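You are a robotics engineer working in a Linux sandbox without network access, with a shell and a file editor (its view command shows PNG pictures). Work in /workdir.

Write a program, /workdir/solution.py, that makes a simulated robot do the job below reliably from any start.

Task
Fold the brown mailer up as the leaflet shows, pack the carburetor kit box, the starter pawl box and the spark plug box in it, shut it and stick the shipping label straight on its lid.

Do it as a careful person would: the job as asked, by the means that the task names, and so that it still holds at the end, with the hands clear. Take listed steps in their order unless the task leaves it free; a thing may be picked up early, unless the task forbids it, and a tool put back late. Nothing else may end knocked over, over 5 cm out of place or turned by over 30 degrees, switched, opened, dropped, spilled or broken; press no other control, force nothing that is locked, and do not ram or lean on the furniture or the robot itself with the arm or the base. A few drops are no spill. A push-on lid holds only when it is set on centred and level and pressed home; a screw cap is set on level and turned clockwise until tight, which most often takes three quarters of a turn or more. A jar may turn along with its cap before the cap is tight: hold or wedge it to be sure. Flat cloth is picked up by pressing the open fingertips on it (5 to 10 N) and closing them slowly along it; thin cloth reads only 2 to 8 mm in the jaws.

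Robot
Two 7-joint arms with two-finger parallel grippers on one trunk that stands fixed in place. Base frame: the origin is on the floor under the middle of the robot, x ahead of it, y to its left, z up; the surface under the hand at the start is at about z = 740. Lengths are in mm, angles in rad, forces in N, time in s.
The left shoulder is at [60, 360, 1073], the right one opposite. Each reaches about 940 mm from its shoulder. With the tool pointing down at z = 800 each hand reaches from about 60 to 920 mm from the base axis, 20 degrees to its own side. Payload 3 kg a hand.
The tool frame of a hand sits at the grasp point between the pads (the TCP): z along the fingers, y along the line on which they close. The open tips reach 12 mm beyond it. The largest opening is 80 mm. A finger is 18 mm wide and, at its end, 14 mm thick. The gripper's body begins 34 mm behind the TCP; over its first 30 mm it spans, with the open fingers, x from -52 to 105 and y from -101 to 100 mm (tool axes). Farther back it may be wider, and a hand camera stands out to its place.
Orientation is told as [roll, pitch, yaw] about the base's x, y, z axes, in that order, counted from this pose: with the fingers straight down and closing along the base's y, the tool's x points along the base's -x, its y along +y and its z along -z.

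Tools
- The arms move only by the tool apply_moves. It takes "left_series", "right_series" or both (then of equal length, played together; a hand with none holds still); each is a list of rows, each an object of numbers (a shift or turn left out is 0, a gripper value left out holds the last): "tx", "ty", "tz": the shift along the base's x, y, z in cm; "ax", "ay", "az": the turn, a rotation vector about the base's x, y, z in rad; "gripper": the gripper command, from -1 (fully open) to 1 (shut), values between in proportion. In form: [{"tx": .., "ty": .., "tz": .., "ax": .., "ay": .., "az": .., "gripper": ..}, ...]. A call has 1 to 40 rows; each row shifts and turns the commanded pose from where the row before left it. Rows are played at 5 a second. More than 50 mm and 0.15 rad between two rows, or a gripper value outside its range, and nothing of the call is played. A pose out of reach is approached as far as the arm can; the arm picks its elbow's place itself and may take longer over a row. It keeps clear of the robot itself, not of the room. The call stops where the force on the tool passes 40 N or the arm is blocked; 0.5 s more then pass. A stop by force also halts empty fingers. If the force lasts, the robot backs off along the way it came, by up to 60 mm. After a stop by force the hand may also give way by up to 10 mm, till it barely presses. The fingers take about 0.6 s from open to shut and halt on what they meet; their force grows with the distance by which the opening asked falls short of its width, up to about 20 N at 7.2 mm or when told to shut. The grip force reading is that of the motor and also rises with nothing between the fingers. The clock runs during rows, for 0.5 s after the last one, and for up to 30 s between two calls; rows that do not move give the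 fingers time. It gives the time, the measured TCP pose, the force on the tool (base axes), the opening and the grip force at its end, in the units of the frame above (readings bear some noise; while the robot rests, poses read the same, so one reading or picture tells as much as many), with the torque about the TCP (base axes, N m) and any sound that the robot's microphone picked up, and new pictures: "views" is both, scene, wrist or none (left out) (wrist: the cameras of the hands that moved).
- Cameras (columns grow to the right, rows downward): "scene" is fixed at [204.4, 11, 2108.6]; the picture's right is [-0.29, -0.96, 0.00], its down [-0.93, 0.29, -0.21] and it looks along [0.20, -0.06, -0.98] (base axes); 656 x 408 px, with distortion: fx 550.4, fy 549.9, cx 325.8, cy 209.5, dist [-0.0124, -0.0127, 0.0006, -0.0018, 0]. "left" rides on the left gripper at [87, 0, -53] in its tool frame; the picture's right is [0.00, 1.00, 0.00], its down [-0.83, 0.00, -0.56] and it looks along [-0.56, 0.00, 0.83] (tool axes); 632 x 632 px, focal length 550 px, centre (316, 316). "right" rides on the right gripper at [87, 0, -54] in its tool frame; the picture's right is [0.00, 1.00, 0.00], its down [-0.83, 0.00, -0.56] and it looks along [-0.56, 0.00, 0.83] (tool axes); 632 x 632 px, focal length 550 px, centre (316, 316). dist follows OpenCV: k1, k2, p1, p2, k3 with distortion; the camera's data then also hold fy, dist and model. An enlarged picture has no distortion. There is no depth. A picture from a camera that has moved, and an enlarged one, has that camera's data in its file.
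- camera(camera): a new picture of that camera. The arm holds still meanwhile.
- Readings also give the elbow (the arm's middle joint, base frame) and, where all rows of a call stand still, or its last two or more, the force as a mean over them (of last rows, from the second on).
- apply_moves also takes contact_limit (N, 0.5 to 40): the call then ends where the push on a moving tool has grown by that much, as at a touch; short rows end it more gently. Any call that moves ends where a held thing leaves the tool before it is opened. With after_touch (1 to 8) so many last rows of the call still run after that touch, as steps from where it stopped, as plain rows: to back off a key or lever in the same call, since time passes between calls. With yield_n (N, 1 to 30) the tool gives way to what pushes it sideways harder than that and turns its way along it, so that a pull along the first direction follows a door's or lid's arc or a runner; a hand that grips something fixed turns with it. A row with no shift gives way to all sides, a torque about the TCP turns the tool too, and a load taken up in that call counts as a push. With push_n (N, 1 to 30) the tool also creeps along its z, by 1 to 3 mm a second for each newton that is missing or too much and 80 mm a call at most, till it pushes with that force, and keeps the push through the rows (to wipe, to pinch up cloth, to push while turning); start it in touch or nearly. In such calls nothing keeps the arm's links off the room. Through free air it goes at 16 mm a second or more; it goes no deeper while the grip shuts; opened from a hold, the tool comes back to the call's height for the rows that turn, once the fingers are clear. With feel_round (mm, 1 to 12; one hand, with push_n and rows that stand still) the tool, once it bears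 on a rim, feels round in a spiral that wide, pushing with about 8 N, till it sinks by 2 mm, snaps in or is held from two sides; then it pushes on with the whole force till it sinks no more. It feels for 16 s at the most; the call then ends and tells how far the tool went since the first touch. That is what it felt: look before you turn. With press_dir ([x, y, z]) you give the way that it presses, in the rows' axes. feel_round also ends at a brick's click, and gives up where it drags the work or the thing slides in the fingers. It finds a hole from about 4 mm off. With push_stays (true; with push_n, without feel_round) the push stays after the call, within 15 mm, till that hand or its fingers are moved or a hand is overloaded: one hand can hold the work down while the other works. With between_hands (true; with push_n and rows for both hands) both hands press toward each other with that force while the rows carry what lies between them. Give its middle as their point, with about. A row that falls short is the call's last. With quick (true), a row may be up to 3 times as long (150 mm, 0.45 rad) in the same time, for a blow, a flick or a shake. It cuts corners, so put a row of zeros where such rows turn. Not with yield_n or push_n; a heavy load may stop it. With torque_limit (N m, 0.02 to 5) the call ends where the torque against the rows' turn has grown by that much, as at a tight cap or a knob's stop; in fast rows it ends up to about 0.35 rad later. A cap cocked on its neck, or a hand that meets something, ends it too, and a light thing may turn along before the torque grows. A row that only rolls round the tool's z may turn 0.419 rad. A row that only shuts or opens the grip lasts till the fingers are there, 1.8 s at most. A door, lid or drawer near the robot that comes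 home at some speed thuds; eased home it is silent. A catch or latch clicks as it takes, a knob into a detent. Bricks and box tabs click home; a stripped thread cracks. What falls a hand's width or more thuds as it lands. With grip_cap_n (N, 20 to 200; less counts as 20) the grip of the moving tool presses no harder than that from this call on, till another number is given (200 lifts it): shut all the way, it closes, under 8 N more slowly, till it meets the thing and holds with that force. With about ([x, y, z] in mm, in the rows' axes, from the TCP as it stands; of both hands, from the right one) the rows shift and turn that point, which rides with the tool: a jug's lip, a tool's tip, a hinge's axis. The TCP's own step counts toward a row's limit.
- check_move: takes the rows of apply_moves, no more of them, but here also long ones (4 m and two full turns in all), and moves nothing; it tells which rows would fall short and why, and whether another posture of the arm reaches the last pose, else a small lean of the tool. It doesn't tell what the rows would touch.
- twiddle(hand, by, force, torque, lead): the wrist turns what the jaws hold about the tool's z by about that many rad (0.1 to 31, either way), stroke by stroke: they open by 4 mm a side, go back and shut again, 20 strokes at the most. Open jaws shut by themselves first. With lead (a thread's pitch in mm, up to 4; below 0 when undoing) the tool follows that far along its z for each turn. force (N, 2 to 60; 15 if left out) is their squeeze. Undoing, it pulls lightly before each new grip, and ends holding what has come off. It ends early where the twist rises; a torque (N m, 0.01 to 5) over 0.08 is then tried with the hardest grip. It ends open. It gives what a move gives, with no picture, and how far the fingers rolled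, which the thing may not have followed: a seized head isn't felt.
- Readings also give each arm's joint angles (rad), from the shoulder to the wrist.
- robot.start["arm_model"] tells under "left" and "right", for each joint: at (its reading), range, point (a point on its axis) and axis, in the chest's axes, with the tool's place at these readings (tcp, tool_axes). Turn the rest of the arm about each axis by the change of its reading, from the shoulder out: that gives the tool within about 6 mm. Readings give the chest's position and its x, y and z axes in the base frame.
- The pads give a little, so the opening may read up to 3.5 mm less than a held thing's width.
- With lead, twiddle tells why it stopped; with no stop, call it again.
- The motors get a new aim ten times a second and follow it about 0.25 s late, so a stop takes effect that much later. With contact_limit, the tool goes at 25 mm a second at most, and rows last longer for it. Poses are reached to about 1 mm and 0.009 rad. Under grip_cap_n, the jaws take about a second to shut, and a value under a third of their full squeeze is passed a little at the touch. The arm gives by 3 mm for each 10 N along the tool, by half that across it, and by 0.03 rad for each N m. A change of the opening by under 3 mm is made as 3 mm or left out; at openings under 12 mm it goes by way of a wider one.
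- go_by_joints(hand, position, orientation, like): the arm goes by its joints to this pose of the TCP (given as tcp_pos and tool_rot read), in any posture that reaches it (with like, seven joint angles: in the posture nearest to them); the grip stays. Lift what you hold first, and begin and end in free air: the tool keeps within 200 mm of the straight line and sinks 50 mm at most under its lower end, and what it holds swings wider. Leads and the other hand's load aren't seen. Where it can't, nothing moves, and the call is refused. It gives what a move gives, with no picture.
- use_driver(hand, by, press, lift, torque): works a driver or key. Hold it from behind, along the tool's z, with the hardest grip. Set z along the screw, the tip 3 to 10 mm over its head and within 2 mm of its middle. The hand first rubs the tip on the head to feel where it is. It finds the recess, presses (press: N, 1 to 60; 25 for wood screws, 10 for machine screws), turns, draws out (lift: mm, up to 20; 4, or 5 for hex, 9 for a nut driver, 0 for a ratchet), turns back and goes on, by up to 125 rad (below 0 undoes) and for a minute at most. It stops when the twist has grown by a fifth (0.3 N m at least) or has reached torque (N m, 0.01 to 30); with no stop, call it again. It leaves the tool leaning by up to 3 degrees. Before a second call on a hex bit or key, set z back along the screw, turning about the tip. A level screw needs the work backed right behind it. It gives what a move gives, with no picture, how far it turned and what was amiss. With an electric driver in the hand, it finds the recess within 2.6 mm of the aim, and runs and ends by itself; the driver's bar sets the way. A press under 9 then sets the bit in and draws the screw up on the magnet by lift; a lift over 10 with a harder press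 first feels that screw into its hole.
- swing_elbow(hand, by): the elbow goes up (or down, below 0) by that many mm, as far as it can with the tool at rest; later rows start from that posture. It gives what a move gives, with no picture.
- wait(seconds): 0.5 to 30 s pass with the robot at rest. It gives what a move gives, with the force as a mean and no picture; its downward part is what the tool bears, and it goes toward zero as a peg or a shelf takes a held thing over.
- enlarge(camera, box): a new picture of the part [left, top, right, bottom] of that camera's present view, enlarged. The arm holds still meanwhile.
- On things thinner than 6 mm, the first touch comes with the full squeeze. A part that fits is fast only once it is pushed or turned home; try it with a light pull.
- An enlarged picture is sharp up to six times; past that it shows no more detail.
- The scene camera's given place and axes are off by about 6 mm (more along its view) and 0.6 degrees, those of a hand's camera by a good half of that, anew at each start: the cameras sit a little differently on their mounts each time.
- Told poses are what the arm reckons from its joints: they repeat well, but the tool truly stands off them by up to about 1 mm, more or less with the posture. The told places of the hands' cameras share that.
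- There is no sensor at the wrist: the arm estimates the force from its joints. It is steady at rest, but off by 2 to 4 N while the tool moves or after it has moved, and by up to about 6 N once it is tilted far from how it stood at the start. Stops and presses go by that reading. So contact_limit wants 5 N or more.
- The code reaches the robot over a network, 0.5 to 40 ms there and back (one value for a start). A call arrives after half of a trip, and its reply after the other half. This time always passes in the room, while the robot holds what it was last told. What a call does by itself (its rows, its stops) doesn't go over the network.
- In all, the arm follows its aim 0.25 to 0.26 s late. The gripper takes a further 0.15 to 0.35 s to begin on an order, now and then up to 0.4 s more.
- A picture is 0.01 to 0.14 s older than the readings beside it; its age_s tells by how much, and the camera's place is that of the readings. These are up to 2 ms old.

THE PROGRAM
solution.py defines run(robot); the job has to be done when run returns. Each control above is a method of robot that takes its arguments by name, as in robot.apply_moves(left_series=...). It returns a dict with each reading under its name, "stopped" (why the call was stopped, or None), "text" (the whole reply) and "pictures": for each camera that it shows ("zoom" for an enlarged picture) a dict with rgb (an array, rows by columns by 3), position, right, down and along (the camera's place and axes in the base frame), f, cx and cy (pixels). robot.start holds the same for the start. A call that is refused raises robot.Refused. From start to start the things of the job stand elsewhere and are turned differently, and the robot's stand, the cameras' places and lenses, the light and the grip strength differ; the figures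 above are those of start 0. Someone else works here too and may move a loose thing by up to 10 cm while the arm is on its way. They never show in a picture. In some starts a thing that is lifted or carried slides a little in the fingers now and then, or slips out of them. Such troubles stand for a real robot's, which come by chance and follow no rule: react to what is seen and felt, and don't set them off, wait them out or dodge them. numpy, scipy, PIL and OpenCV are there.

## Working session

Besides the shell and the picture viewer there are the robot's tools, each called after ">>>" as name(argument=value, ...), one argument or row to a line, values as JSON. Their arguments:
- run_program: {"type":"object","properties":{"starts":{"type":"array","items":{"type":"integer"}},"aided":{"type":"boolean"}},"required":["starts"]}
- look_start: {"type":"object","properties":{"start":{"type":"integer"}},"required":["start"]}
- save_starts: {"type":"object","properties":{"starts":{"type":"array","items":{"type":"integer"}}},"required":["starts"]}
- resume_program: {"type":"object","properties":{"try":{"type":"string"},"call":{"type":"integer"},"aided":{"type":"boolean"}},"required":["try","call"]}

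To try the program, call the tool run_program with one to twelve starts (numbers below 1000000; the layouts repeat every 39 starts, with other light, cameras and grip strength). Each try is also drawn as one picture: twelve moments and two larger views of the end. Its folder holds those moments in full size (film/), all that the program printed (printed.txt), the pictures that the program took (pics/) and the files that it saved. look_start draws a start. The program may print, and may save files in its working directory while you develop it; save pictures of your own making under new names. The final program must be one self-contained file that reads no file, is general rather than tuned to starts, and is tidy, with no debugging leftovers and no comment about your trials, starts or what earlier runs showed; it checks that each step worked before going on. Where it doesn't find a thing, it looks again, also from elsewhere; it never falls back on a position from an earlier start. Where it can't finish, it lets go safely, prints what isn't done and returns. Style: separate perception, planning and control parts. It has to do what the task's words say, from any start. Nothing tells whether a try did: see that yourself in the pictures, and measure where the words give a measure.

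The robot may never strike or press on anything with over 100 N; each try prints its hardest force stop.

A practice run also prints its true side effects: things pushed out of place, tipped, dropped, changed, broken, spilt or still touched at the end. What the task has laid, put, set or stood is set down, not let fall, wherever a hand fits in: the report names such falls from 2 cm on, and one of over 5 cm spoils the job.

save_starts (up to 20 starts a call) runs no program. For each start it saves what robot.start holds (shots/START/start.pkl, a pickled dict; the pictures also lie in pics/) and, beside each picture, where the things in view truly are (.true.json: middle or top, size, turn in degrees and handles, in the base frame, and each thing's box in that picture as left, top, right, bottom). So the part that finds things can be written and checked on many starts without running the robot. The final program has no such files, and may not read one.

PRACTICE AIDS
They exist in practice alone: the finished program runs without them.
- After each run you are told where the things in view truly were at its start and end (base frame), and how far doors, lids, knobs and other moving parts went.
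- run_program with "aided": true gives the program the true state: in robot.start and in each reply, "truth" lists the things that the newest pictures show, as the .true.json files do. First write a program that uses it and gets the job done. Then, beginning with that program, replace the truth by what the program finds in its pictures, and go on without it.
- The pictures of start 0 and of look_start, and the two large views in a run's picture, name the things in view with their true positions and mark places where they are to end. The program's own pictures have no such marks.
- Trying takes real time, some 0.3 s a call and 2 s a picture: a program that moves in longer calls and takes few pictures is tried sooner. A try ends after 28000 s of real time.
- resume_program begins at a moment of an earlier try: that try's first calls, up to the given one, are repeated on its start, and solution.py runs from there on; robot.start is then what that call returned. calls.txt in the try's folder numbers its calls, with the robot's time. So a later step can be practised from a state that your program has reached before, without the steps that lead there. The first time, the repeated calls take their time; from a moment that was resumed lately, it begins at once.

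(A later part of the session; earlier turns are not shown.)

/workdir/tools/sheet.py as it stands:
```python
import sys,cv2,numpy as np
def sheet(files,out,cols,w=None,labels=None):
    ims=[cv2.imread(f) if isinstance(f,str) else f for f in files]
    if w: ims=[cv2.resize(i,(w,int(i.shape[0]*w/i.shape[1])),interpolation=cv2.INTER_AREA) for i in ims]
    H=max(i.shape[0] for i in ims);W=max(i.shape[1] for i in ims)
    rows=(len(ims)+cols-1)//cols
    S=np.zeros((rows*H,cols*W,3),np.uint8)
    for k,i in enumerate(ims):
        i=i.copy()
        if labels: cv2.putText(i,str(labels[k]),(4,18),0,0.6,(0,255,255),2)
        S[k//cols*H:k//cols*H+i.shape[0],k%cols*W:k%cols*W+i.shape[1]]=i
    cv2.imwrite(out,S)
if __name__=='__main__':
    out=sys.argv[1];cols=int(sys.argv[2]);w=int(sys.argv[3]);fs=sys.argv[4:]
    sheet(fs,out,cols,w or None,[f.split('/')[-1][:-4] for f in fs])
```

>>> run_program(
  starts=[4,7,10,15,22,28,33,35],
  aided=true,
)

```text
start 4: the program ran to its end; ended at 40 s after 26 calls; force stops 0; side effects: none; picture: runs/064_start4/film.png
truly, at the start (base frame, mm): brown mailer middle [527.0, -19.0, 741.0], turned -82.0 degrees; carburetor kit box middle [735.0, 322.0, 748.0], turned 6.0 degrees; brown mailer inside top [531.0, -18.0, 743.0], turned -82.0 degrees; starter pawl box middle [795.0, 413.0, 748.0], turned 101.0 degrees; spark plug box middle [610.0, 330.0, 751.0], turned 49.0 degrees; shipping label middle [649.0, -320.0, 815.0], turned -79.0 degrees; brown mailer right back ear middle [635.0, -128.0, 741.0], turned to 0.0 degrees (shut 90.0, open 0.0); brown mailer right outer wall middle [544.0, -149.0, 741.0], turned to 0.0 degrees (shut 90.0, open 0.0); brown mailer right wall top middle [549.0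, -184.0, 741.0], turned to 0.0 degrees (shut 90.0, open 0.0); brown mailer right lid wing middle [727.0, -105.0, 741.0], turned to 0.0 degrees (shut 90.0, open 0.0); brown mailer back wall middle [620.0, -7.0, 741.0], turned to -0.0 degrees (shut 90.0, open 0.0); brown mailer right inner wall middle [553.0, -219.0, 741.0], turned to 0.0 degrees (shut 90.0, open 0.0); label feeder middle [681.0, -314.0, 777.0], turned -79.0 degrees; brown mailer lid middle [711.0, 6.0, 741.0], turned to -0.0 degrees (shut 90.0, open 0.0); brown mailer right front ear middle [451.0, -152.0, 741.0], turned to -0.0 degrees (shut 90.0, open 0.0); brown mailer front wall middle [434.0, -31.0, 741.0], turned to 0.0 degrees (shut 90.0, open 0.0)
truly, at the end (base frame, mm): brown mailer middle [527.0, -19.0, 741.0], turned -82.0 degrees; carburetor kit box middle [735.0, 322.0, 748.0], turned 6.0 degrees; brown mailer inside top [531.0, -18.0, 743.0], turned -82.0 degrees; starter pawl box middle [795.0, 413.0, 748.0], turned 101.0 degrees; spark plug box middle [610.0, 330.0, 751.0], turned 49.0 degrees; shipping label middle [649.0, -320.0, 815.0], turned -79.0 degrees; label feeder middle [681.0, -314.0, 777.0], turned -79.0 degrees; brown mailer right inner wall middle [553.0, -219.0, 741.0], turned to 0.0 degrees (shut 90.0, open 0.0); brown mailer left inner wall middle [500.0, 182.0, 741.0], turned to 0.0 degrees (shut 90.0, open 0.0); brown mailer right wall top middle [549.0, -184.0, 741.0], turned to 0.0 degrees (shut 90.0, open 0.0); brown mailer left wall top middle [505.0, 147.0, 741.0], turned to 0.0 degrees (shut 90.0, open 0.0); brown mailer right outer wall middle [544.0, -149.0, 741.0], turned to 0.0 degrees (shut 90.0, open 0.0); brown mailer right front ear middle [451.0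, -152.0, 741.0], turned to -0.0 degrees (shut 90.0, open 0.0); brown mailer left outer wall middle [509.0, 111.0, 741.0], turned to 0.0 degrees (shut 90.0, open 0.0); brown mailer left back ear middle [602.0, 115.0, 741.0], turned to 0.0 degrees (shut 90.0, open 0.0); brown mailer right back ear middle [635.0, -128.0, 741.0], turned to 0.0 degrees (shut 90.0, open 0.0)
truly, parts that move: brown mailer right back ear turns from 90 (shut) to 0 (open) degrees: 0 at the start, 0 to 0 on the way, 0 at the end; brown mailer right outer wall turns from 90 (shut) to 0 (open) degrees: 0 at the start, 0 to 0 on the way, 0 at the end; brown mailer right wall top turns from 90 (shut) to 0 (open) degrees: 0 at the start, 0 to 0 on the way, 0 at the end; brown mailer right lid wing turns from 90 (shut) to 0 (open) degrees: 0 at the start, 0 to 0 on the way, 0 at the end; brown mailer back wall turns from 90 (shut) to 0 (open) degrees: -0 at the start, -0 to -0 on the way, -0 at the end; brown mailer right inner wall turns from 90 (shut) to 0 (open) degrees: 0 at the start, 0 to 0 on the way, 0 at the end; brown mailer lid turns from 90 (shut) to 0 (open) degrees: -0 at the start, -0 to -0 on the way, -0 at the end; brown mailer right front ear turns from 90 (shut) to 0 (open) degrees: -0 at the start, -0 to -0 on the way, -0 at the end
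(array([-1.8,  0.8,  1.8,  2.4, -0.9,  1.1, -1. ]), 45) (array([-1.8,  0.8,  1.8,  2.4, -0.9,  1.1, -1. ]), 45)
clock 39.9 26

start 7: the program ran to its end; ended at 38 s after 23 calls; force stops 0; side effects: none; picture: runs/064_start7/film.png
truly, at the start (base frame, mm): brown mailer middle [558.0, 72.0, 741.0], turned -112.0 degrees; carburetor kit box middle [698.0, 345.0, 748.0], turned 102.0 degrees; brown mailer inside top [561.0, 70.0, 743.0], turned -112.0 degrees; starter pawl box middle [808.0, 236.0, 748.0], turned -64.0 degrees; spark plug box middle [476.0, 302.0, 751.0], turned -22.0 degrees; shipping label middle [675.0, -340.0, 815.0], turned -69.0 degrees; brown mailer right lid wing middle [690.0, -101.0, 741.0], turned to 0.0 degrees (shut 90.0, open 0.0); brown mailer right back ear middle [598.0, -76.0, 741.0], turned to 0.0 degrees (shut 90.0, open 0.0); brown mailer lid middle [731.0, 2.0, 741.0], turned to -0.0 degrees (shut 90.0, open 0.0); brown mailer back wall middle [645.0, 37.0, 741.0], turned to -0.0 degrees (shut 90.0, open 0.0); brown mailer tuck flap middle [813.0, -31.0, 741.0], turned to -0.0 degrees (shut 90.0, open 0.0); label feeder middle [706.0, -328.0, 777.0], turned -69.0 degrees; brown mailer right outer wall middle [509.0, -50.0, 741.0], turned to 0.0 degrees (shut 90.0, open 0.0); brown mailer left inner wall middle [633.0, 259.0, 741.0], turned to 0.0 degrees (shut 90.0, open 0.0); brown mailer right wall top middle [495.0, -83.0, 741.0], turned to 0.0 degrees (shut 90.0, open 0.0); brown mailer left front ear middle [517.0, 220.0, 741.0], turned to -0.0 degrees (shut 90.0, open 0.0)
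truly, at the end (base frame, mm): brown mailer middle [558.0, 72.0, 741.0], turned -112.0 degrees; carburetor kit box middle [698.0, 345.0, 748.0], turned 102.0 degrees; brown mailer inside top [561.0, 70.0, 743.0], turned -112.0 degrees; starter pawl box middle [808.0, 236.0, 748.0], turned -64.0 degrees; spark plug box middle [476.0, 302.0, 751.0], turned -22.0 degrees; shipping label middle [675.0, -340.0, 815.0], turned -69.0 degrees; label feeder middle [706.0, -328.0, 777.0], turned -69.0 degrees; brown mailer left front ear middle [517.0, 220.0, 741.0], turned to -0.0 degrees (shut 90.0, open 0.0); brown mailer left inner wall middle [633.0, 259.0, 741.0], turned to 0.0 degrees (shut 90.0, open 0.0); brown mailer left wall top middle [620.0, 227.0, 741.0], turned to 0.0 degrees (shut 90.0, open 0.0); brown mailer left outer wall middle [606.0, 193.0, 741.0], turned to 0.0 degrees (shut 90.0, open 0.0); brown mailer right inner wall middle [482.0, -116.0, 741.0], turned to 0.0 degrees (shut 90.0, open 0.0); brown mailer front wall middle [471.0, 107.0, 741.0], turned to 0.0 degrees (shut 90.0, open 0.0); brown mailer left back ear middle [689.0, 151.0, 741.0], turned to 0.0 degrees (shut 90.0, open 0.0); brown mailer right wall top middle [495.0, -83.0, 741.0], turned to 0.0 degrees (shut 90.0, open 0.0); brown mailer right back ear middle [598.0, -76.0, 741.0], turned to 0.0 degrees (shut 90.0, open 0.0)
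truly, parts that move: brown mailer right lid wing turns from 90 (shut) to 0 (open) degrees: 0 at the start, 0 to 0 on the way, 0 at the end; brown mailer right back ear turns from 90 (shut) to 0 (open) degrees: 0 at the start, 0 to 0 on the way, 0 at the end; brown mailer lid turns from 90 (shut) to 0 (open) degrees: -0 at the start, -0 to -0 on the way, -0 at the end; brown mailer back wall turns from 90 (shut) to 0 (open) degrees: -0 at the start, -0 to -0 on the way, -0 at the end; brown mailer tuck flap turns from 90 (shut) to 0 (open) degrees: -0 at the start, -0 to -0 on the way, -0 at the end; brown mailer right outer wall turns from 90 (shut) to 0 (open) degrees: 0 at the start, 0 to 0 on the way, 0 at the end; brown mailer left inner wall turns from 90 (shut) to 0 (open) degrees: 0 at the start, 0 to 0 on the way, 0 at the end; brown mailer right wall top turns from 90 (shut) to 0 (open) degrees: 0 at the start, 0 to 0 on the way, 0 at the end
(array([-1.8,  0.8,  1.8,  2.4, -0.9,  1.1, -1. ]), 45) (array([-1.8,  0.8,  1.8,  2.4, -0.9,  1.1, -1. ]), 45)
clock 37.7 23

start 10: the program crashed; ended at 9 s after 5 calls; force stops 0; side effects: none; picture: runs/064_start10/film.png
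truly, at the start (base frame, mm): brown mailer middle [557.0, -47.0, 741.0], turned -100.0 degrees; carburetor kit box middle [740.0, 204.0, 748.0], turned 148.0 degrees; brown mailer inside top [560.0, -48.0, 743.0], turned -100.0 degrees; starter pawl box middle [800.0, 320.0, 748.0], turned 99.0 degrees; spark plug box middle [433.0, 263.0, 751.0], turned -138.0 degrees; shipping label middle [505.0, -364.0, 815.0], turned -82.0 degrees; brown mailer left inner wall middle [591.0, 152.0, 742.0], turned to 0.0 degrees (shut 90.0, open 0.0); brown mailer right outer wall middle [534.0, -176.0, 741.0], turned to -0.0 degrees (shut 90.0, open 0.0); brown mailer right wall top middle [528.0, -212.0, 741.0], turned to -0.0 degrees (shut 90.0, open 0.0); brown mailer right front ear middle [444.0, -152.0, 741.0], turned to -0.0 degrees (shut 90.0, open 0.0); brown mailer right inner wall middle [522.0, -247.0, 741.0], turned to 0.0 degrees (shut 90.0, open 0.0); brown mailer left wall top middle [585.0, 117.0, 742.0], turned to 0.0 degrees (shut 90.0, open 0.0); label feeder middle [538.0, -360.0, 777.0], turned -82.0 degrees; brown mailer left front ear middle [486.0, 89.0, 741.0], turned to 0.0 degrees (shut 90.0, open 0.0); brown mailer left outer wall middle [579.0, 82.0, 741.0], turned to 0.0 degrees (shut 90.0, open 0.0); brown mailer right back ear middle [627.0, -184.0, 741.0], turned to 0.0 degrees (shut 90.0, open 0.0)
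truly, at the end (base frame, mm): brown mailer middle [557.0, -47.0, 741.0], turned -100.0 degrees; carburetor kit box middle [740.0, 204.0, 748.0], turned 148.0 degrees; brown mailer inside top [560.0, -48.0, 743.0], turned -100.0 degrees; starter pawl box middle [800.0, 320.0, 748.0], turned 99.0 degrees; spark plug box middle [433.0, 263.0, 751.0], turned -138.0 degrees; shipping label middle [505.0, -364.0, 815.0], turned -82.0 degrees; label feeder middle [538.0, -360.0, 777.0], turned -82.0 degrees; brown mailer right inner wall middle [522.0, -247.0, 741.0], turned to 0.0 degrees (shut 90.0, open 0.0); brown mailer right wall top middle [528.0, -212.0, 741.0], turned to -0.0 degrees (shut 90.0, open 0.0); brown mailer right outer wall middle [534.0, -176.0, 741.0], turned to -0.0 degrees (shut 90.0, open 0.0); brown mailer right back ear middle [627.0, -184.0, 741.0], turned to 0.0 degrees (shut 90.0, open 0.0); brown mailer right front ear middle [444.0, -152.0, 741.0], turned to -0.0 degrees (shut 90.0, open 0.0); brown mailer left inner wall middle [591.0, 152.0, 742.0], turned to 0.0 degrees (shut 90.0, open 0.0); brown mailer left wall top middle [585.0, 117.0, 742.0], turned to 0.0 degrees (shut 90.0, open 0.0); brown mailer right lid wing middle [722.0, -189.0, 741.0], turned to 0.0 degrees (shut 90.0, open 0.0); brown mailer left front ear middle [486.0, 89.0, 741.0], turned to 0.0 degrees (shut 90.0, open 0.0)
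truly, parts that move: brown mailer left inner wall turns from 90 (shut) to 0 (open) degrees: 0 at the start, 0 to 0 on the way, 0 at the end; brown mailer right outer wall turns from 90 (shut) to 0 (open) degrees: -0 at the start, -0 to -0 on the way, -0 at the end; brown mailer right wall top turns from 90 (shut) to 0 (open) degrees: -0 at the start, -0 to -0 on the way, -0 at the end; brown mailer right front ear turns from 90 (shut) to 0 (open) degrees: -0 at the start, -0 to -0 on the way, -0 at the end; brown mailer right inner wall turns from 90 (shut) to 0 (open) degrees: 0 at the start, 0 to 0 on the way, 0 at the end; brown mailer left wall top turns from 90 (shut) to 0 (open) degrees: 0 at the start, 0 to 0 on the way, 0 at the end; brown mailer left front ear turns from 90 (shut) to 0 (open) degrees: 0 at the start, 0 to 0 on the way, 0 at the end; brown mailer left outer wall turns from 90 (shut) to 0 (open) degrees: 0 at the start, 0 to 0 on the way, 0 at the end
(array([-1.8,  0.8,  1.8,  2.4, -0.9,  1.1, -1. ]), 45) (array([-1.8,  0.8,  1.8,  2.4, -0.9,  1.1, -1. ]), 45)
Traceback (most recent call last):
  File "solution.py", line 655, in run
    m=find_blank(views);c=m.frame.point(0,60)
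                          ^^^^^^^
AttributeError: 'NoneType' object has no attribute 'frame'

start 15: the program ran to its end; ended at 40 s after 26 calls; force stops 0; side effects: none; picture: runs/064_start15/film.png
truly, at the start (base frame, mm): brown mailer middle [524.0, -38.0, 741.0], turned -119.0 degrees; carburetor kit box middle [787.0, 64.0, 748.0], turned 119.0 degrees; brown mailer inside top [528.0, -40.0, 743.0], turned -119.0 degrees; starter pawl box middle [665.0, 243.0, 748.0], turned 161.0 degrees; spark plug box middle [556.0, 339.0, 751.0], turned -76.0 degrees; shipping label middle [742.0, -396.0, 815.0], turned -94.0 degrees; brown mailer right lid wing middle [633.0, -227.0, 741.0], turned to 0.0 degrees (shut 90.0, open 0.0); brown mailer left front ear middle [504.0, 114.0, 741.0], turned to -0.0 degrees (shut 90.0, open 0.0); brown mailer right back ear middle [545.0, -190.0, 741.0], turned to 0.0 degrees (shut 90.0, open 0.0); brown mailer left inner wall middle [624.0, 138.0, 741.0], turned to 0.0 degrees (shut 90.0, open 0.0); label feeder middle [775.0, -398.0, 777.0], turned -94.0 degrees; brown mailer left wall top middle [606.0, 107.0, 741.0], turned to 0.0 degrees (shut 90.0, open 0.0); brown mailer lid middle [687.0, -130.0, 741.0], turned to -0.0 degrees (shut 90.0, open 0.0); brown mailer tuck flap middle [764.0, -173.0, 741.0], turned to -0.0 degrees (shut 90.0, open 0.0); brown mailer left outer wall middle [589.0, 76.0, 741.0], turned to 0.0 degrees (shut 90.0, open 0.0); brown mailer back wall middle [606.0, -84.0, 741.0], turned to -0.0 degrees (shut 90.0, open 0.0)
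truly, at the end (base frame, mm): brown mailer middle [524.0, -38.0, 741.0], turned -119.0 degrees; carburetor kit box middle [787.0, 64.0, 748.0], turned 119.0 degrees; brown mailer inside top [528.0, -40.0, 743.0], turned -119.0 degrees; starter pawl box middle [665.0, 243.0, 748.0], turned 161.0 degrees; spark plug box middle [556.0, 339.0, 751.0], turned -76.0 degrees; shipping label middle [742.0, -396.0, 815.0], turned -94.0 degrees; brown mailer right inner wall middle [425.0, -214.0, 741.0], turned to 0.0 degrees (shut 90.0, open 0.0); brown mailer right back ear middle [545.0, -190.0, 741.0], turned to 0.0 degrees (shut 90.0, open 0.0); brown mailer right lid wing middle [633.0, -227.0, 741.0], turned to 0.0 degrees (shut 90.0, open 0.0); brown mailer right wall top middle [442.0, -183.0, 741.0], turned to 0.0 degrees (shut 90.0, open 0.0); label feeder middle [775.0, -398.0, 777.0], turned -94.0 degrees; brown mailer right outer wall middle [460.0, -152.0, 741.0], turned to 0.0 degrees (shut 90.0, open 0.0); brown mailer left front ear middle [504.0, 114.0, 741.0], turned to -0.0 degrees (shut 90.0, open 0.0); brown mailer left inner wall middle [624.0, 138.0, 741.0], turned to 0.0 degrees (shut 90.0, open 0.0); brown mailer left wall top middle [606.0, 107.0, 741.0], turned to 0.0 degrees (shut 90.0, open 0.0); brown mailer lid middle [687.0, -130.0, 741.0], turned to -0.0 degrees (shut 90.0, open 0.0)
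truly, parts that move: brown mailer right lid wing turns from 90 (shut) to 0 (open) degrees: 0 at the start, 0 to 0 on the way, 0 at the end; brown mailer left front ear turns from 90 (shut) to 0 (open) degrees: -0 at the start, -0 to -0 on the way, -0 at the end; brown mailer right back ear turns from 90 (shut) to 0 (open) degrees: 0 at the start, 0 to 0 on the way, 0 at the end; brown mailer left inner wall turns from 90 (shut) to 0 (open) degrees: 0 at the start, 0 to 0 on the way, 0 at the end; brown mailer left wall top turns from 90 (shut) to 0 (open) degrees: 0 at the start, 0 to 0 on the way, 0 at the end; brown mailer lid turns from 90 (shut) to 0 (open) degrees: -0 at the start, -0 to -0 on the way, -0 at the end; brown mailer tuck flap turns from 90 (shut) to 0 (open) degrees: -0 at the start, -0 to -0 on the way, -0 at the end; brown mailer left outer wall turns from 90 (shut) to 0 (open) degrees: 0 at the start, 0 to 0 on the way, 0 at the end
(array([-1.8,  0.8,  1.8,  2.4, -0.9,  1.1, -1. ]), 45) (array([-1.8,  0.8,  1.8,  2.4, -0.9,  1.1, -1. ]), 45)
clock 39.6 26

start 22: the program ran to its end; ended at 37 s after 24 calls; force stops 0; side effects: none; picture: runs/064_start22/film.png
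truly, at the start (base frame, mm): brown mailer middle [530.0, -169.0, 741.0], turned 38.0 degrees; carburetor kit box middle [676.0, 322.0, 748.0], turned -117.0 degrees; brown mailer inside top [527.0, -166.0, 743.0], turned 38.0 degrees; starter pawl box middle [690.0, 228.0, 748.0], turned -179.0 degrees; spark plug box middle [551.0, 250.0, 751.0], turned -30.0 degrees; shipping label middle [544.0, -431.0, 815.0], turned -115.0 degrees; brown mailer left front ear middle [489.0, -317.0, 741.0], turned to -0.0 degrees (shut 90.0, open 0.0); brown mailer front wall middle [587.0, -243.0, 741.0], turned to 0.0 degrees (shut 90.0, open 0.0); label feeder middle [574.0, -445.0, 777.0], turned -115.0 degrees; brown mailer left outer wall middle [426.0, -249.0, 741.0], turned to 0.0 degrees (shut 90.0, open 0.0); brown mailer left wall top middle [397.0, -270.0, 741.0], turned to 0.0 degrees (shut 90.0, open 0.0); brown mailer left inner wall middle [369.0, -292.0, 741.0], turned to 0.0 degrees (shut 90.0, open 0.0); brown mailer left back ear middle [376.0, -170.0, 741.0], turned to 0.0 degrees (shut 90.0, open 0.0); brown mailer back wall middle [472.0, -94.0, 741.0], turned to -0.0 degrees (shut 90.0, open 0.0); brown mailer right front ear middle [683.0, -168.0, 741.0], turned to -0.0 degrees (shut 90.0, open 0.0); brown mailer right lid wing middle [504.0, 48.0, 741.0], turned to 0.0 degrees (shut 90.0, open 0.0)
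truly, at the end (base frame, mm): brown mailer middle [530.0, -169.0, 741.0], turned 38.0 degrees; carburetor kit box middle [676.0, 322.0, 748.0], turned -117.0 degrees; brown mailer inside top [527.0, -166.0, 743.0], turned 38.0 degrees; starter pawl box middle [690.0, 228.0, 748.0], turned -179.0 degrees; spark plug box middle [551.0, 250.0, 751.0], turned -30.0 degrees; shipping label middle [544.0, -431.0, 815.0], turned -115.0 degrees; label feeder middle [574.0, -445.0, 777.0], turned -115.0 degrees; brown mailer left front ear middle [489.0, -317.0, 741.0], turned to -0.0 degrees (shut 90.0, open 0.0); brown mailer left wall top middle [397.0, -270.0, 741.0], turned to 0.0 degrees (shut 90.0, open 0.0); brown mailer left outer wall middle [426.0, -249.0, 741.0], turned to 0.0 degrees (shut 90.0, open 0.0); brown mailer front wall middle [587.0, -243.0, 741.0], turned to 0.0 degrees (shut 90.0, open 0.0); brown mailer left inner wall middle [369.0, -292.0, 741.0], turned to 0.0 degrees (shut 90.0, open 0.0); brown mailer left back ear middle [376.0, -170.0, 741.0], turned to 0.0 degrees (shut 90.0, open 0.0); brown mailer right front ear middle [683.0, -168.0, 741.0], turned to -0.0 degrees (shut 90.0, open 0.0); brown mailer back wall middle [472.0, -94.0, 741.0], turned to -0.0 degrees (shut 90.0, open 0.0); brown mailer right outer wall middle [634.0, -89.0, 741.0], turned to 0.0 degrees (shut 90.0, open 0.0)
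truly, parts that move: brown mailer left front ear turns from 90 (shut) to 0 (open) degrees: -0 at the start, -0 to -0 on the way, -0 at the end; brown mailer front wall turns from 90 (shut) to 0 (open) degrees: 0 at the start, 0 to 0 on the way, 0 at the end; brown mailer left outer wall turns from 90 (shut) to 0 (open) degrees: 0 at the start, 0 to 0 on the way, 0 at the end; brown mailer left wall top turns from 90 (shut) to 0 (open) degrees: 0 at the start, 0 to 0 on the way, 0 at the end; brown mailer left inner wall turns from 90 (shut) to 0 (open) degrees: 0 at the start, 0 to 0 on the way, 0 at the end; brown mailer left back ear turns from 90 (shut) to 0 (open) degrees: 0 at the start, 0 to 0 on the way, 0 at the end; brown mailer back wall turns from 90 (shut) to 0 (open) degrees: -0 at the start, -0 to -0 on the way, -0 at the end; brown mailer right front ear turns from 90 (shut) to 0 (open) degrees: -0 at the start, -0 to -0 on the way, -0 at the end
(array([-1.8,  0.8,  1.8,  2.4, -0.9,  1.1, -1. ]), 45) (array([-1.8,  0.8,  1.8,  2.4, -0.9,  1.1, -1. ]), 45)
clock 37.2 24

start 28: the program ran to its end; ended at 38 s after 24 calls; force stops 0; side effects: none; picture: runs/064_start28/film.png
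truly, at the start (base frame, mm): brown mailer middle [409.0, -90.0, 741.0], turned -58.0 degrees; carburetor kit box middle [474.0, 225.0, 748.0], turned -7.0 degrees; brown mailer inside top [413.0, -88.0, 743.0], turned -58.0 degrees; starter pawl box middle [635.0, 179.0, 748.0], turned 12.0 degrees; spark plug box middle [317.0, 254.0, 751.0], turned 19.0 degrees; shipping label middle [642.0, -314.0, 815.0], turned -65.0 degrees; brown mailer right wall top middle [497.0, -232.0, 741.0], turned to 0.0 degrees (shut 90.0, open 0.0); brown mailer left lid wing middle [510.0, 102.0, 741.0], turned to 0.0 degrees (shut 90.0, open 0.0); brown mailer right inner wall middle [515.0, -262.0, 741.0], turned to 0.0 degrees (shut 90.0, open 0.0); brown mailer right outer wall middle [478.0, -202.0, 741.0], turned to 0.0 degrees (shut 90.0, open 0.0); brown mailer right front ear middle [395.0, -243.0, 741.0], turned to -0.0 degrees (shut 90.0, open 0.0); brown mailer right back ear middle [552.0, -146.0, 741.0], turned to 0.0 degrees (shut 90.0, open 0.0); label feeder middle [672.0, -300.0, 777.0], turned -65.0 degrees; brown mailer tuck flap middle [644.0, 54.0, 741.0], turned to -0.0 degrees (shut 90.0, open 0.0); brown mailer left back ear middle [424.0, 62.0, 741.0], turned to 0.0 degrees (shut 90.0, open 0.0); brown mailer lid middle [568.0, 7.0, 741.0], turned to -0.0 degrees (shut 90.0, open 0.0)
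truly, at the end (base frame, mm): brown mailer middle [409.0, -90.0, 741.0], turned -58.0 degrees; carburetor kit box middle [474.0, 225.0, 748.0], turned -7.0 degrees; brown mailer inside top [413.0, -88.0, 743.0], turned -58.0 degrees; starter pawl box middle [635.0, 179.0, 748.0], turned 12.0 degrees; spark plug box middle [317.0, 254.0, 751.0], turned 19.0 degrees; shipping label middle [642.0, -314.0, 815.0], turned -65.0 degrees; brown mailer right inner wall middle [515.0, -262.0, 741.0], turned to 0.0 degrees (shut 90.0, open 0.0); label feeder middle [672.0, -300.0, 777.0], turned -65.0 degrees; brown mailer right wall top middle [497.0, -232.0, 741.0], turned to 0.0 degrees (shut 90.0, open 0.0); brown mailer right front ear middle [395.0, -243.0, 741.0], turned to -0.0 degrees (shut 90.0, open 0.0); brown mailer right outer wall middle [478.0, -202.0, 741.0], turned to 0.0 degrees (shut 90.0, open 0.0); brown mailer right back ear middle [552.0, -146.0, 741.0], turned to 0.0 degrees (shut 90.0, open 0.0); brown mailer left lid wing middle [510.0, 102.0, 741.0], turned to 0.0 degrees (shut 90.0, open 0.0); brown mailer front wall middle [330.0, -140.0, 741.0], turned to 0.0 degrees (shut 90.0, open 0.0); brown mailer right lid wing middle [627.0, -87.0, 741.0], turned to 0.0 degrees (shut 90.0, open 0.0); brown mailer left back ear middle [424.0, 62.0, 741.0], turned to 0.0 degrees (shut 90.0, open 0.0)
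truly, parts that move: brown mailer right wall top turns from 90 (shut) to 0 (open) degrees: 0 at the start, 0 to 0 on the way, 0 at the end; brown mailer left lid wing turns from 90 (shut) to 0 (open) degrees: 0 at the start, 0 to 0 on the way, 0 at the end; brown mailer right inner wall turns from 90 (shut) to 0 (open) degrees: 0 at the start, 0 to 0 on the way, 0 at the end; brown mailer right outer wall turns from 90 (shut) to 0 (open) degrees: 0 at the start, 0 to 0 on the way, 0 at the end; brown mailer right front ear turns from 90 (shut) to 0 (open) degrees: -0 at the start, -0 to -0 on the way, -0 at the end; brown mailer right back ear turns from 90 (shut) to 0 (open) degrees: 0 at the start, 0 to 0 on the way, 0 at the end; brown mailer tuck flap turns from 90 (shut) to 0 (open) degrees: -0 at the start, -0 to -0 on the way, -0 at the end; brown mailer left back ear turns from 90 (shut) to 0 (open) degrees: 0 at the start, 0 to 0 on the way, 0 at the end
(array([-1.8,  0.8,  1.8,  2.4, -0.9,  1.1, -1. ]), 46) (array([-1.8,  0.8,  1.8,  2.4, -0.9,  1.1, -1. ]), 45)
clock 38.2 24

start 33: the program ran to its end; ended at 36 s after 22 calls; force stops 0; side effects: none; picture: runs/064_start33/film.png
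truly, at the start (base frame, mm): brown mailer middle [414.0, 19.0, 741.0], turned -86.0 degrees; carburetor kit box middle [529.0, 443.0, 748.0], turned 151.0 degrees; brown mailer inside top [418.0, 19.0, 743.0], turned -86.0 degrees; starter pawl box middle [678.0, 344.0, 748.0], turned 5.0 degrees; spark plug box middle [537.0, 279.0, 751.0], turned 146.0 degrees; shipping label middle [610.0, -288.0, 815.0], turned -103.0 degrees; label feeder middle [642.0, -296.0, 777.0], turned -103.0 degrees; brown mailer left inner wall middle [401.0, 221.0, 741.0], turned to 0.0 degrees (shut 90.0, open 0.0); brown mailer right lid wing middle [607.0, -80.0, 741.0], turned to 0.0 degrees (shut 90.0, open 0.0); brown mailer left wall top middle [403.0, 185.0, 741.0], turned to 0.0 degrees (shut 90.0, open 0.0); brown mailer left back ear middle [498.0, 147.0, 741.0], turned to 0.0 degrees (shut 90.0, open 0.0); brown mailer right back ear middle [514.0, -97.0, 741.0], turned to 0.0 degrees (shut 90.0, open 0.0); brown mailer left outer wall middle [405.0, 150.0, 741.0], turned to 0.0 degrees (shut 90.0, open 0.0); brown mailer left lid wing middle [593.0, 142.0, 741.0], turned to 0.0 degrees (shut 90.0, open 0.0); brown mailer right inner wall middle [426.0, -183.0, 741.0], turned to 0.0 degrees (shut 90.0, open 0.0); brown mailer lid middle [600.0, 31.0, 741.0], turned to -0.0 degrees (shut 90.0, open 0.0)
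truly, at the end (base frame, mm): brown mailer middle [414.0, 19.0, 741.0], turned -86.0 degrees; carburetor kit box middle [529.0, 443.0, 748.0], turned 151.0 degrees; brown mailer inside top [418.0, 19.0, 743.0], turned -86.0 degrees; starter pawl box middle [678.0, 344.0, 748.0], turned 5.0 degrees; spark plug box middle [537.0, 279.0, 751.0], turned 146.0 degrees; shipping label middle [610.0, -288.0, 815.0], turned -103.0 degrees; label feeder middle [642.0, -296.0, 777.0], turned -103.0 degrees; brown mailer left inner wall middle [401.0, 221.0, 741.0], turned to 0.0 degrees (shut 90.0, open 0.0); brown mailer right inner wall middle [426.0, -183.0, 741.0], turned to 0.0 degrees (shut 90.0, open 0.0); brown mailer left wall top middle [403.0, 185.0, 741.0], turned to 0.0 degrees (shut 90.0, open 0.0); brown mailer left back ear middle [498.0, 147.0, 741.0], turned to 0.0 degrees (shut 90.0, open 0.0); brown mailer right wall top middle [424.0, -148.0, 741.0], turned to 0.0 degrees (shut 90.0, open 0.0); brown mailer left lid wing middle [593.0, 142.0, 741.0], turned to 0.0 degrees (shut 90.0, open 0.0); brown mailer left outer wall middle [405.0, 150.0, 741.0], turned to 0.0 degrees (shut 90.0, open 0.0); brown mailer right outer wall middle [422.0, -112.0, 741.0], turned to 0.0 degrees (shut 90.0, open 0.0); brown mailer right back ear middle [514.0, -97.0, 741.0], turned to 0.0 degrees (shut 90.0, open 0.0)
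truly, parts that move: brown mailer left inner wall turns from 90 (shut) to 0 (open) degrees: 0 at the start, 0 to 0 on the way, 0 at the end; brown mailer right lid wing turns from 90 (shut) to 0 (open) degrees: 0 at the start, 0 to 0 on the way, 0 at the end; brown mailer left wall top turns from 90 (shut) to 0 (open) degrees: 0 at the start, 0 to 0 on the way, 0 at the end; brown mailer left back ear turns from 90 (shut) to 0 (open) degrees: 0 at the start, 0 to 0 on the way, 0 at the end; brown mailer right back ear turns from 90 (shut) to 0 (open) degrees: 0 at the start, 0 to 0 on the way, 0 at the end; brown mailer left outer wall turns from 90 (shut) to 0 (open) degrees: 0 at the start, 0 to 0 on the way, 0 at the end; brown mailer left lid wing turns from 90 (shut) to 0 (open) degrees: 0 at the start, 0 to 0 on the way, 0 at the end; brown mailer right inner wall turns from 90 (shut) to 0 (open) degrees: 0 at the start, 0 to 0 on the way, 0 at the end
(array([-1.8,  0.8,  1.8,  2.4, -0.9,  1.1, -1. ]), 45) (array([-1.8,  0.8,  1.8,  2.4, -0.9,  1.1, -1. ]), 45)
clock 36.0 22

start 35: the program ran to its end; ended at 38 s after 24 calls; force stops 0; side effects: none; picture: runs/064_start35/film.png
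truly, at the start (base frame, mm): brown mailer middle [560.0, -1.0, 741.0], turned -102.0 degrees; carburetor kit box middle [829.0, 172.0, 748.0], turned 40.0 degrees; starter pawl box middle [673.0, 381.0, 748.0], turned 161.0 degrees; spark plug box middle [756.0, 230.0, 751.0], turned -89.0 degrees; shipping label middle [783.0, -345.0, 815.0], turned -95.0 degrees; brown mailer left inner wall middle [602.0, 197.0, 741.0], turned to 0.0 degrees (shut 90.0, open 0.0); brown mailer left wall top middle [595.0, 162.0, 741.0], turned to 0.0 degrees (shut 90.0, open 0.0); label feeder middle [816.0, -348.0, 777.0], turned -95.0 degrees; brown mailer right back ear middle [625.0, -140.0, 741.0], turned to 0.0 degrees (shut 90.0, open 0.0); brown mailer right lid wing middle [720.0, -149.0, 741.0], turned to 0.0 degrees (shut 90.0, open 0.0); brown mailer right inner wall middle [518.0, -199.0, 741.0], turned to 0.0 degrees (shut 90.0, open 0.0); brown mailer left outer wall middle [587.0, 127.0, 741.0], turned to 0.0 degrees (shut 90.0, open 0.0); brown mailer left front ear middle [495.0, 138.0, 741.0], turned to -0.0 degrees (shut 90.0, open 0.0); brown mailer right outer wall middle [533.0, -129.0, 741.0], turned to 0.0 degrees (shut 90.0, open 0.0); brown mailer left back ear middle [676.0, 99.0, 741.0], turned to 0.0 degrees (shut 90.0, open 0.0); brown mailer back wall middle [652.0, -21.0, 741.0], turned to -0.0 degrees (shut 90.0, open 0.0)
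truly, at the end (base frame, mm): brown mailer middle [560.0, -1.0, 741.0], turned -102.0 degrees; carburetor kit box middle [829.0, 172.0, 748.0], turned 40.0 degrees; brown mailer inside top [564.0, -2.0, 743.0], turned -102.0 degrees; starter pawl box middle [673.0, 381.0, 748.0], turned 161.0 degrees; spark plug box middle [756.0, 230.0, 751.0], turned -89.0 degrees; shipping label middle [783.0, -345.0, 815.0], turned -95.0 degrees; brown mailer right inner wall middle [518.0, -199.0, 741.0], turned to 0.0 degrees (shut 90.0, open 0.0); brown mailer left inner wall middle [602.0, 197.0, 741.0], turned to 0.0 degrees (shut 90.0, open 0.0); brown mailer right wall top middle [525.0, -164.0, 741.0], turned to 0.0 degrees (shut 90.0, open 0.0); brown mailer left wall top middle [595.0, 162.0, 741.0], turned to 0.0 degrees (shut 90.0, open 0.0); brown mailer left front ear middle [495.0, 138.0, 741.0], turned to -0.0 degrees (shut 90.0, open 0.0); brown mailer right outer wall middle [533.0, -129.0, 741.0], turned to 0.0 degrees (shut 90.0, open 0.0); brown mailer left outer wall middle [587.0, 127.0, 741.0], turned to 0.0 degrees (shut 90.0, open 0.0); brown mailer right back ear middle [625.0, -140.0, 741.0], turned to 0.0 degrees (shut 90.0, open 0.0); label feeder middle [816.0, -348.0, 777.0], turned -95.0 degrees; brown mailer right front ear middle [444.0, -102.0, 741.0], turned to -0.0 degrees (shut 90.0, open 0.0)
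truly, parts that move: brown mailer left inner wall turns from 90 (shut) to 0 (open) degrees: 0 at the start, 0 to 0 on the way, 0 at the end; brown mailer left wall top turns from 90 (shut) to 0 (open) degrees: 0 at the start, 0 to 0 on the way, 0 at the end; brown mailer right back ear turns from 90 (shut) to 0 (open) degrees: 0 at the start, 0 to 0 on the way, 0 at the end; brown mailer right lid wing turns from 90 (shut) to 0 (open) degrees: 0 at the start, 0 to 0 on the way, 0 at the end; brown mailer right inner wall turns from 90 (shut) to 0 (open) degrees: 0 at the start, 0 to 0 on the way, 0 at the end; brown mailer left outer wall turns from 90 (shut) to 0 (open) degrees: 0 at the start, 0 to 0 on the way, 0 at the end; brown mailer left front ear turns from 90 (shut) to 0 (open) degrees: -0 at the start, -0 to -0 on the way, -0 at the end; brown mailer right outer wall turns from 90 (shut) to 0 (open) degrees: 0 at the start, 0 to 0 on the way, 0 at the end
(array([-1.8,  0.8,  1.8,  2.4, -0.9,  1.1, -1. ]), 45) (array([-1.8,  0.8,  1.8,  2.4, -0.9,  1.1, -1. ]), 45)
clock 37.6 24
```

```bash
cd /workdir; ls runs/064_start10/pics runs/064_start22/pics | tr '\n' ' '; python3 tools/sheet.py v/a.png 5 380 $(ls runs/064_start10/pics/*.png | head -5) $(ls runs/064_start22/pics/*.png | tail -10); cat runs/064_start22/calls.txt | tr '\n' ';'
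```

```text
runs/064_start10/pics: 000_left.json 000_left.png 000_right.json 000_right.png 000_scene.json 000_scene.png 004_scene.json 004_scene.png 005_left.json 005_left.png 006_right.json 006_right.png  runs/064_start22/pics: 000_left.json 000_left.png 000_right.json 000_right.png 000_scene.json 000_scene.png 004_scene.json 004_scene.png 005_left.json 005_left.png 006_right.json 006_right.png 007_zoom.json 007_zoom.png 012_left.json 012_left.png 013_scene.json 013_scene.png 016_left.json 016_left.png 023_right.json 023_right.png 024_scene.json 024_scene.png 027_right.json 027_right.png 1 4.1 s go_by_joints;2 7.9 s go_by_joints;3 7.9 s camera;4 7.9 s camera;5 8.0 s camera;6 8.3 s enlarge;7 10.8 s go_by_joints;8 12.9 s go_by_joints;9 13.7 s go_by_joints;10 13.7 s camera;11 13.8 s camera;12 19.2 s go_by_joints;13 19.2 s camera;14 21.2 s go_by_joints;15 23.1 s go_by_joints;16 24.1 s go_by_joints;17 27.1 s go_by_joints;18 28.5 s go_by_joints;19 28.5 s camera;20 28.5 s camera;21 33.9 s go_by_joints;22 33.9 s camera;23 36.0 s go_by_joints;24 37.2 s go_by_joints;
```

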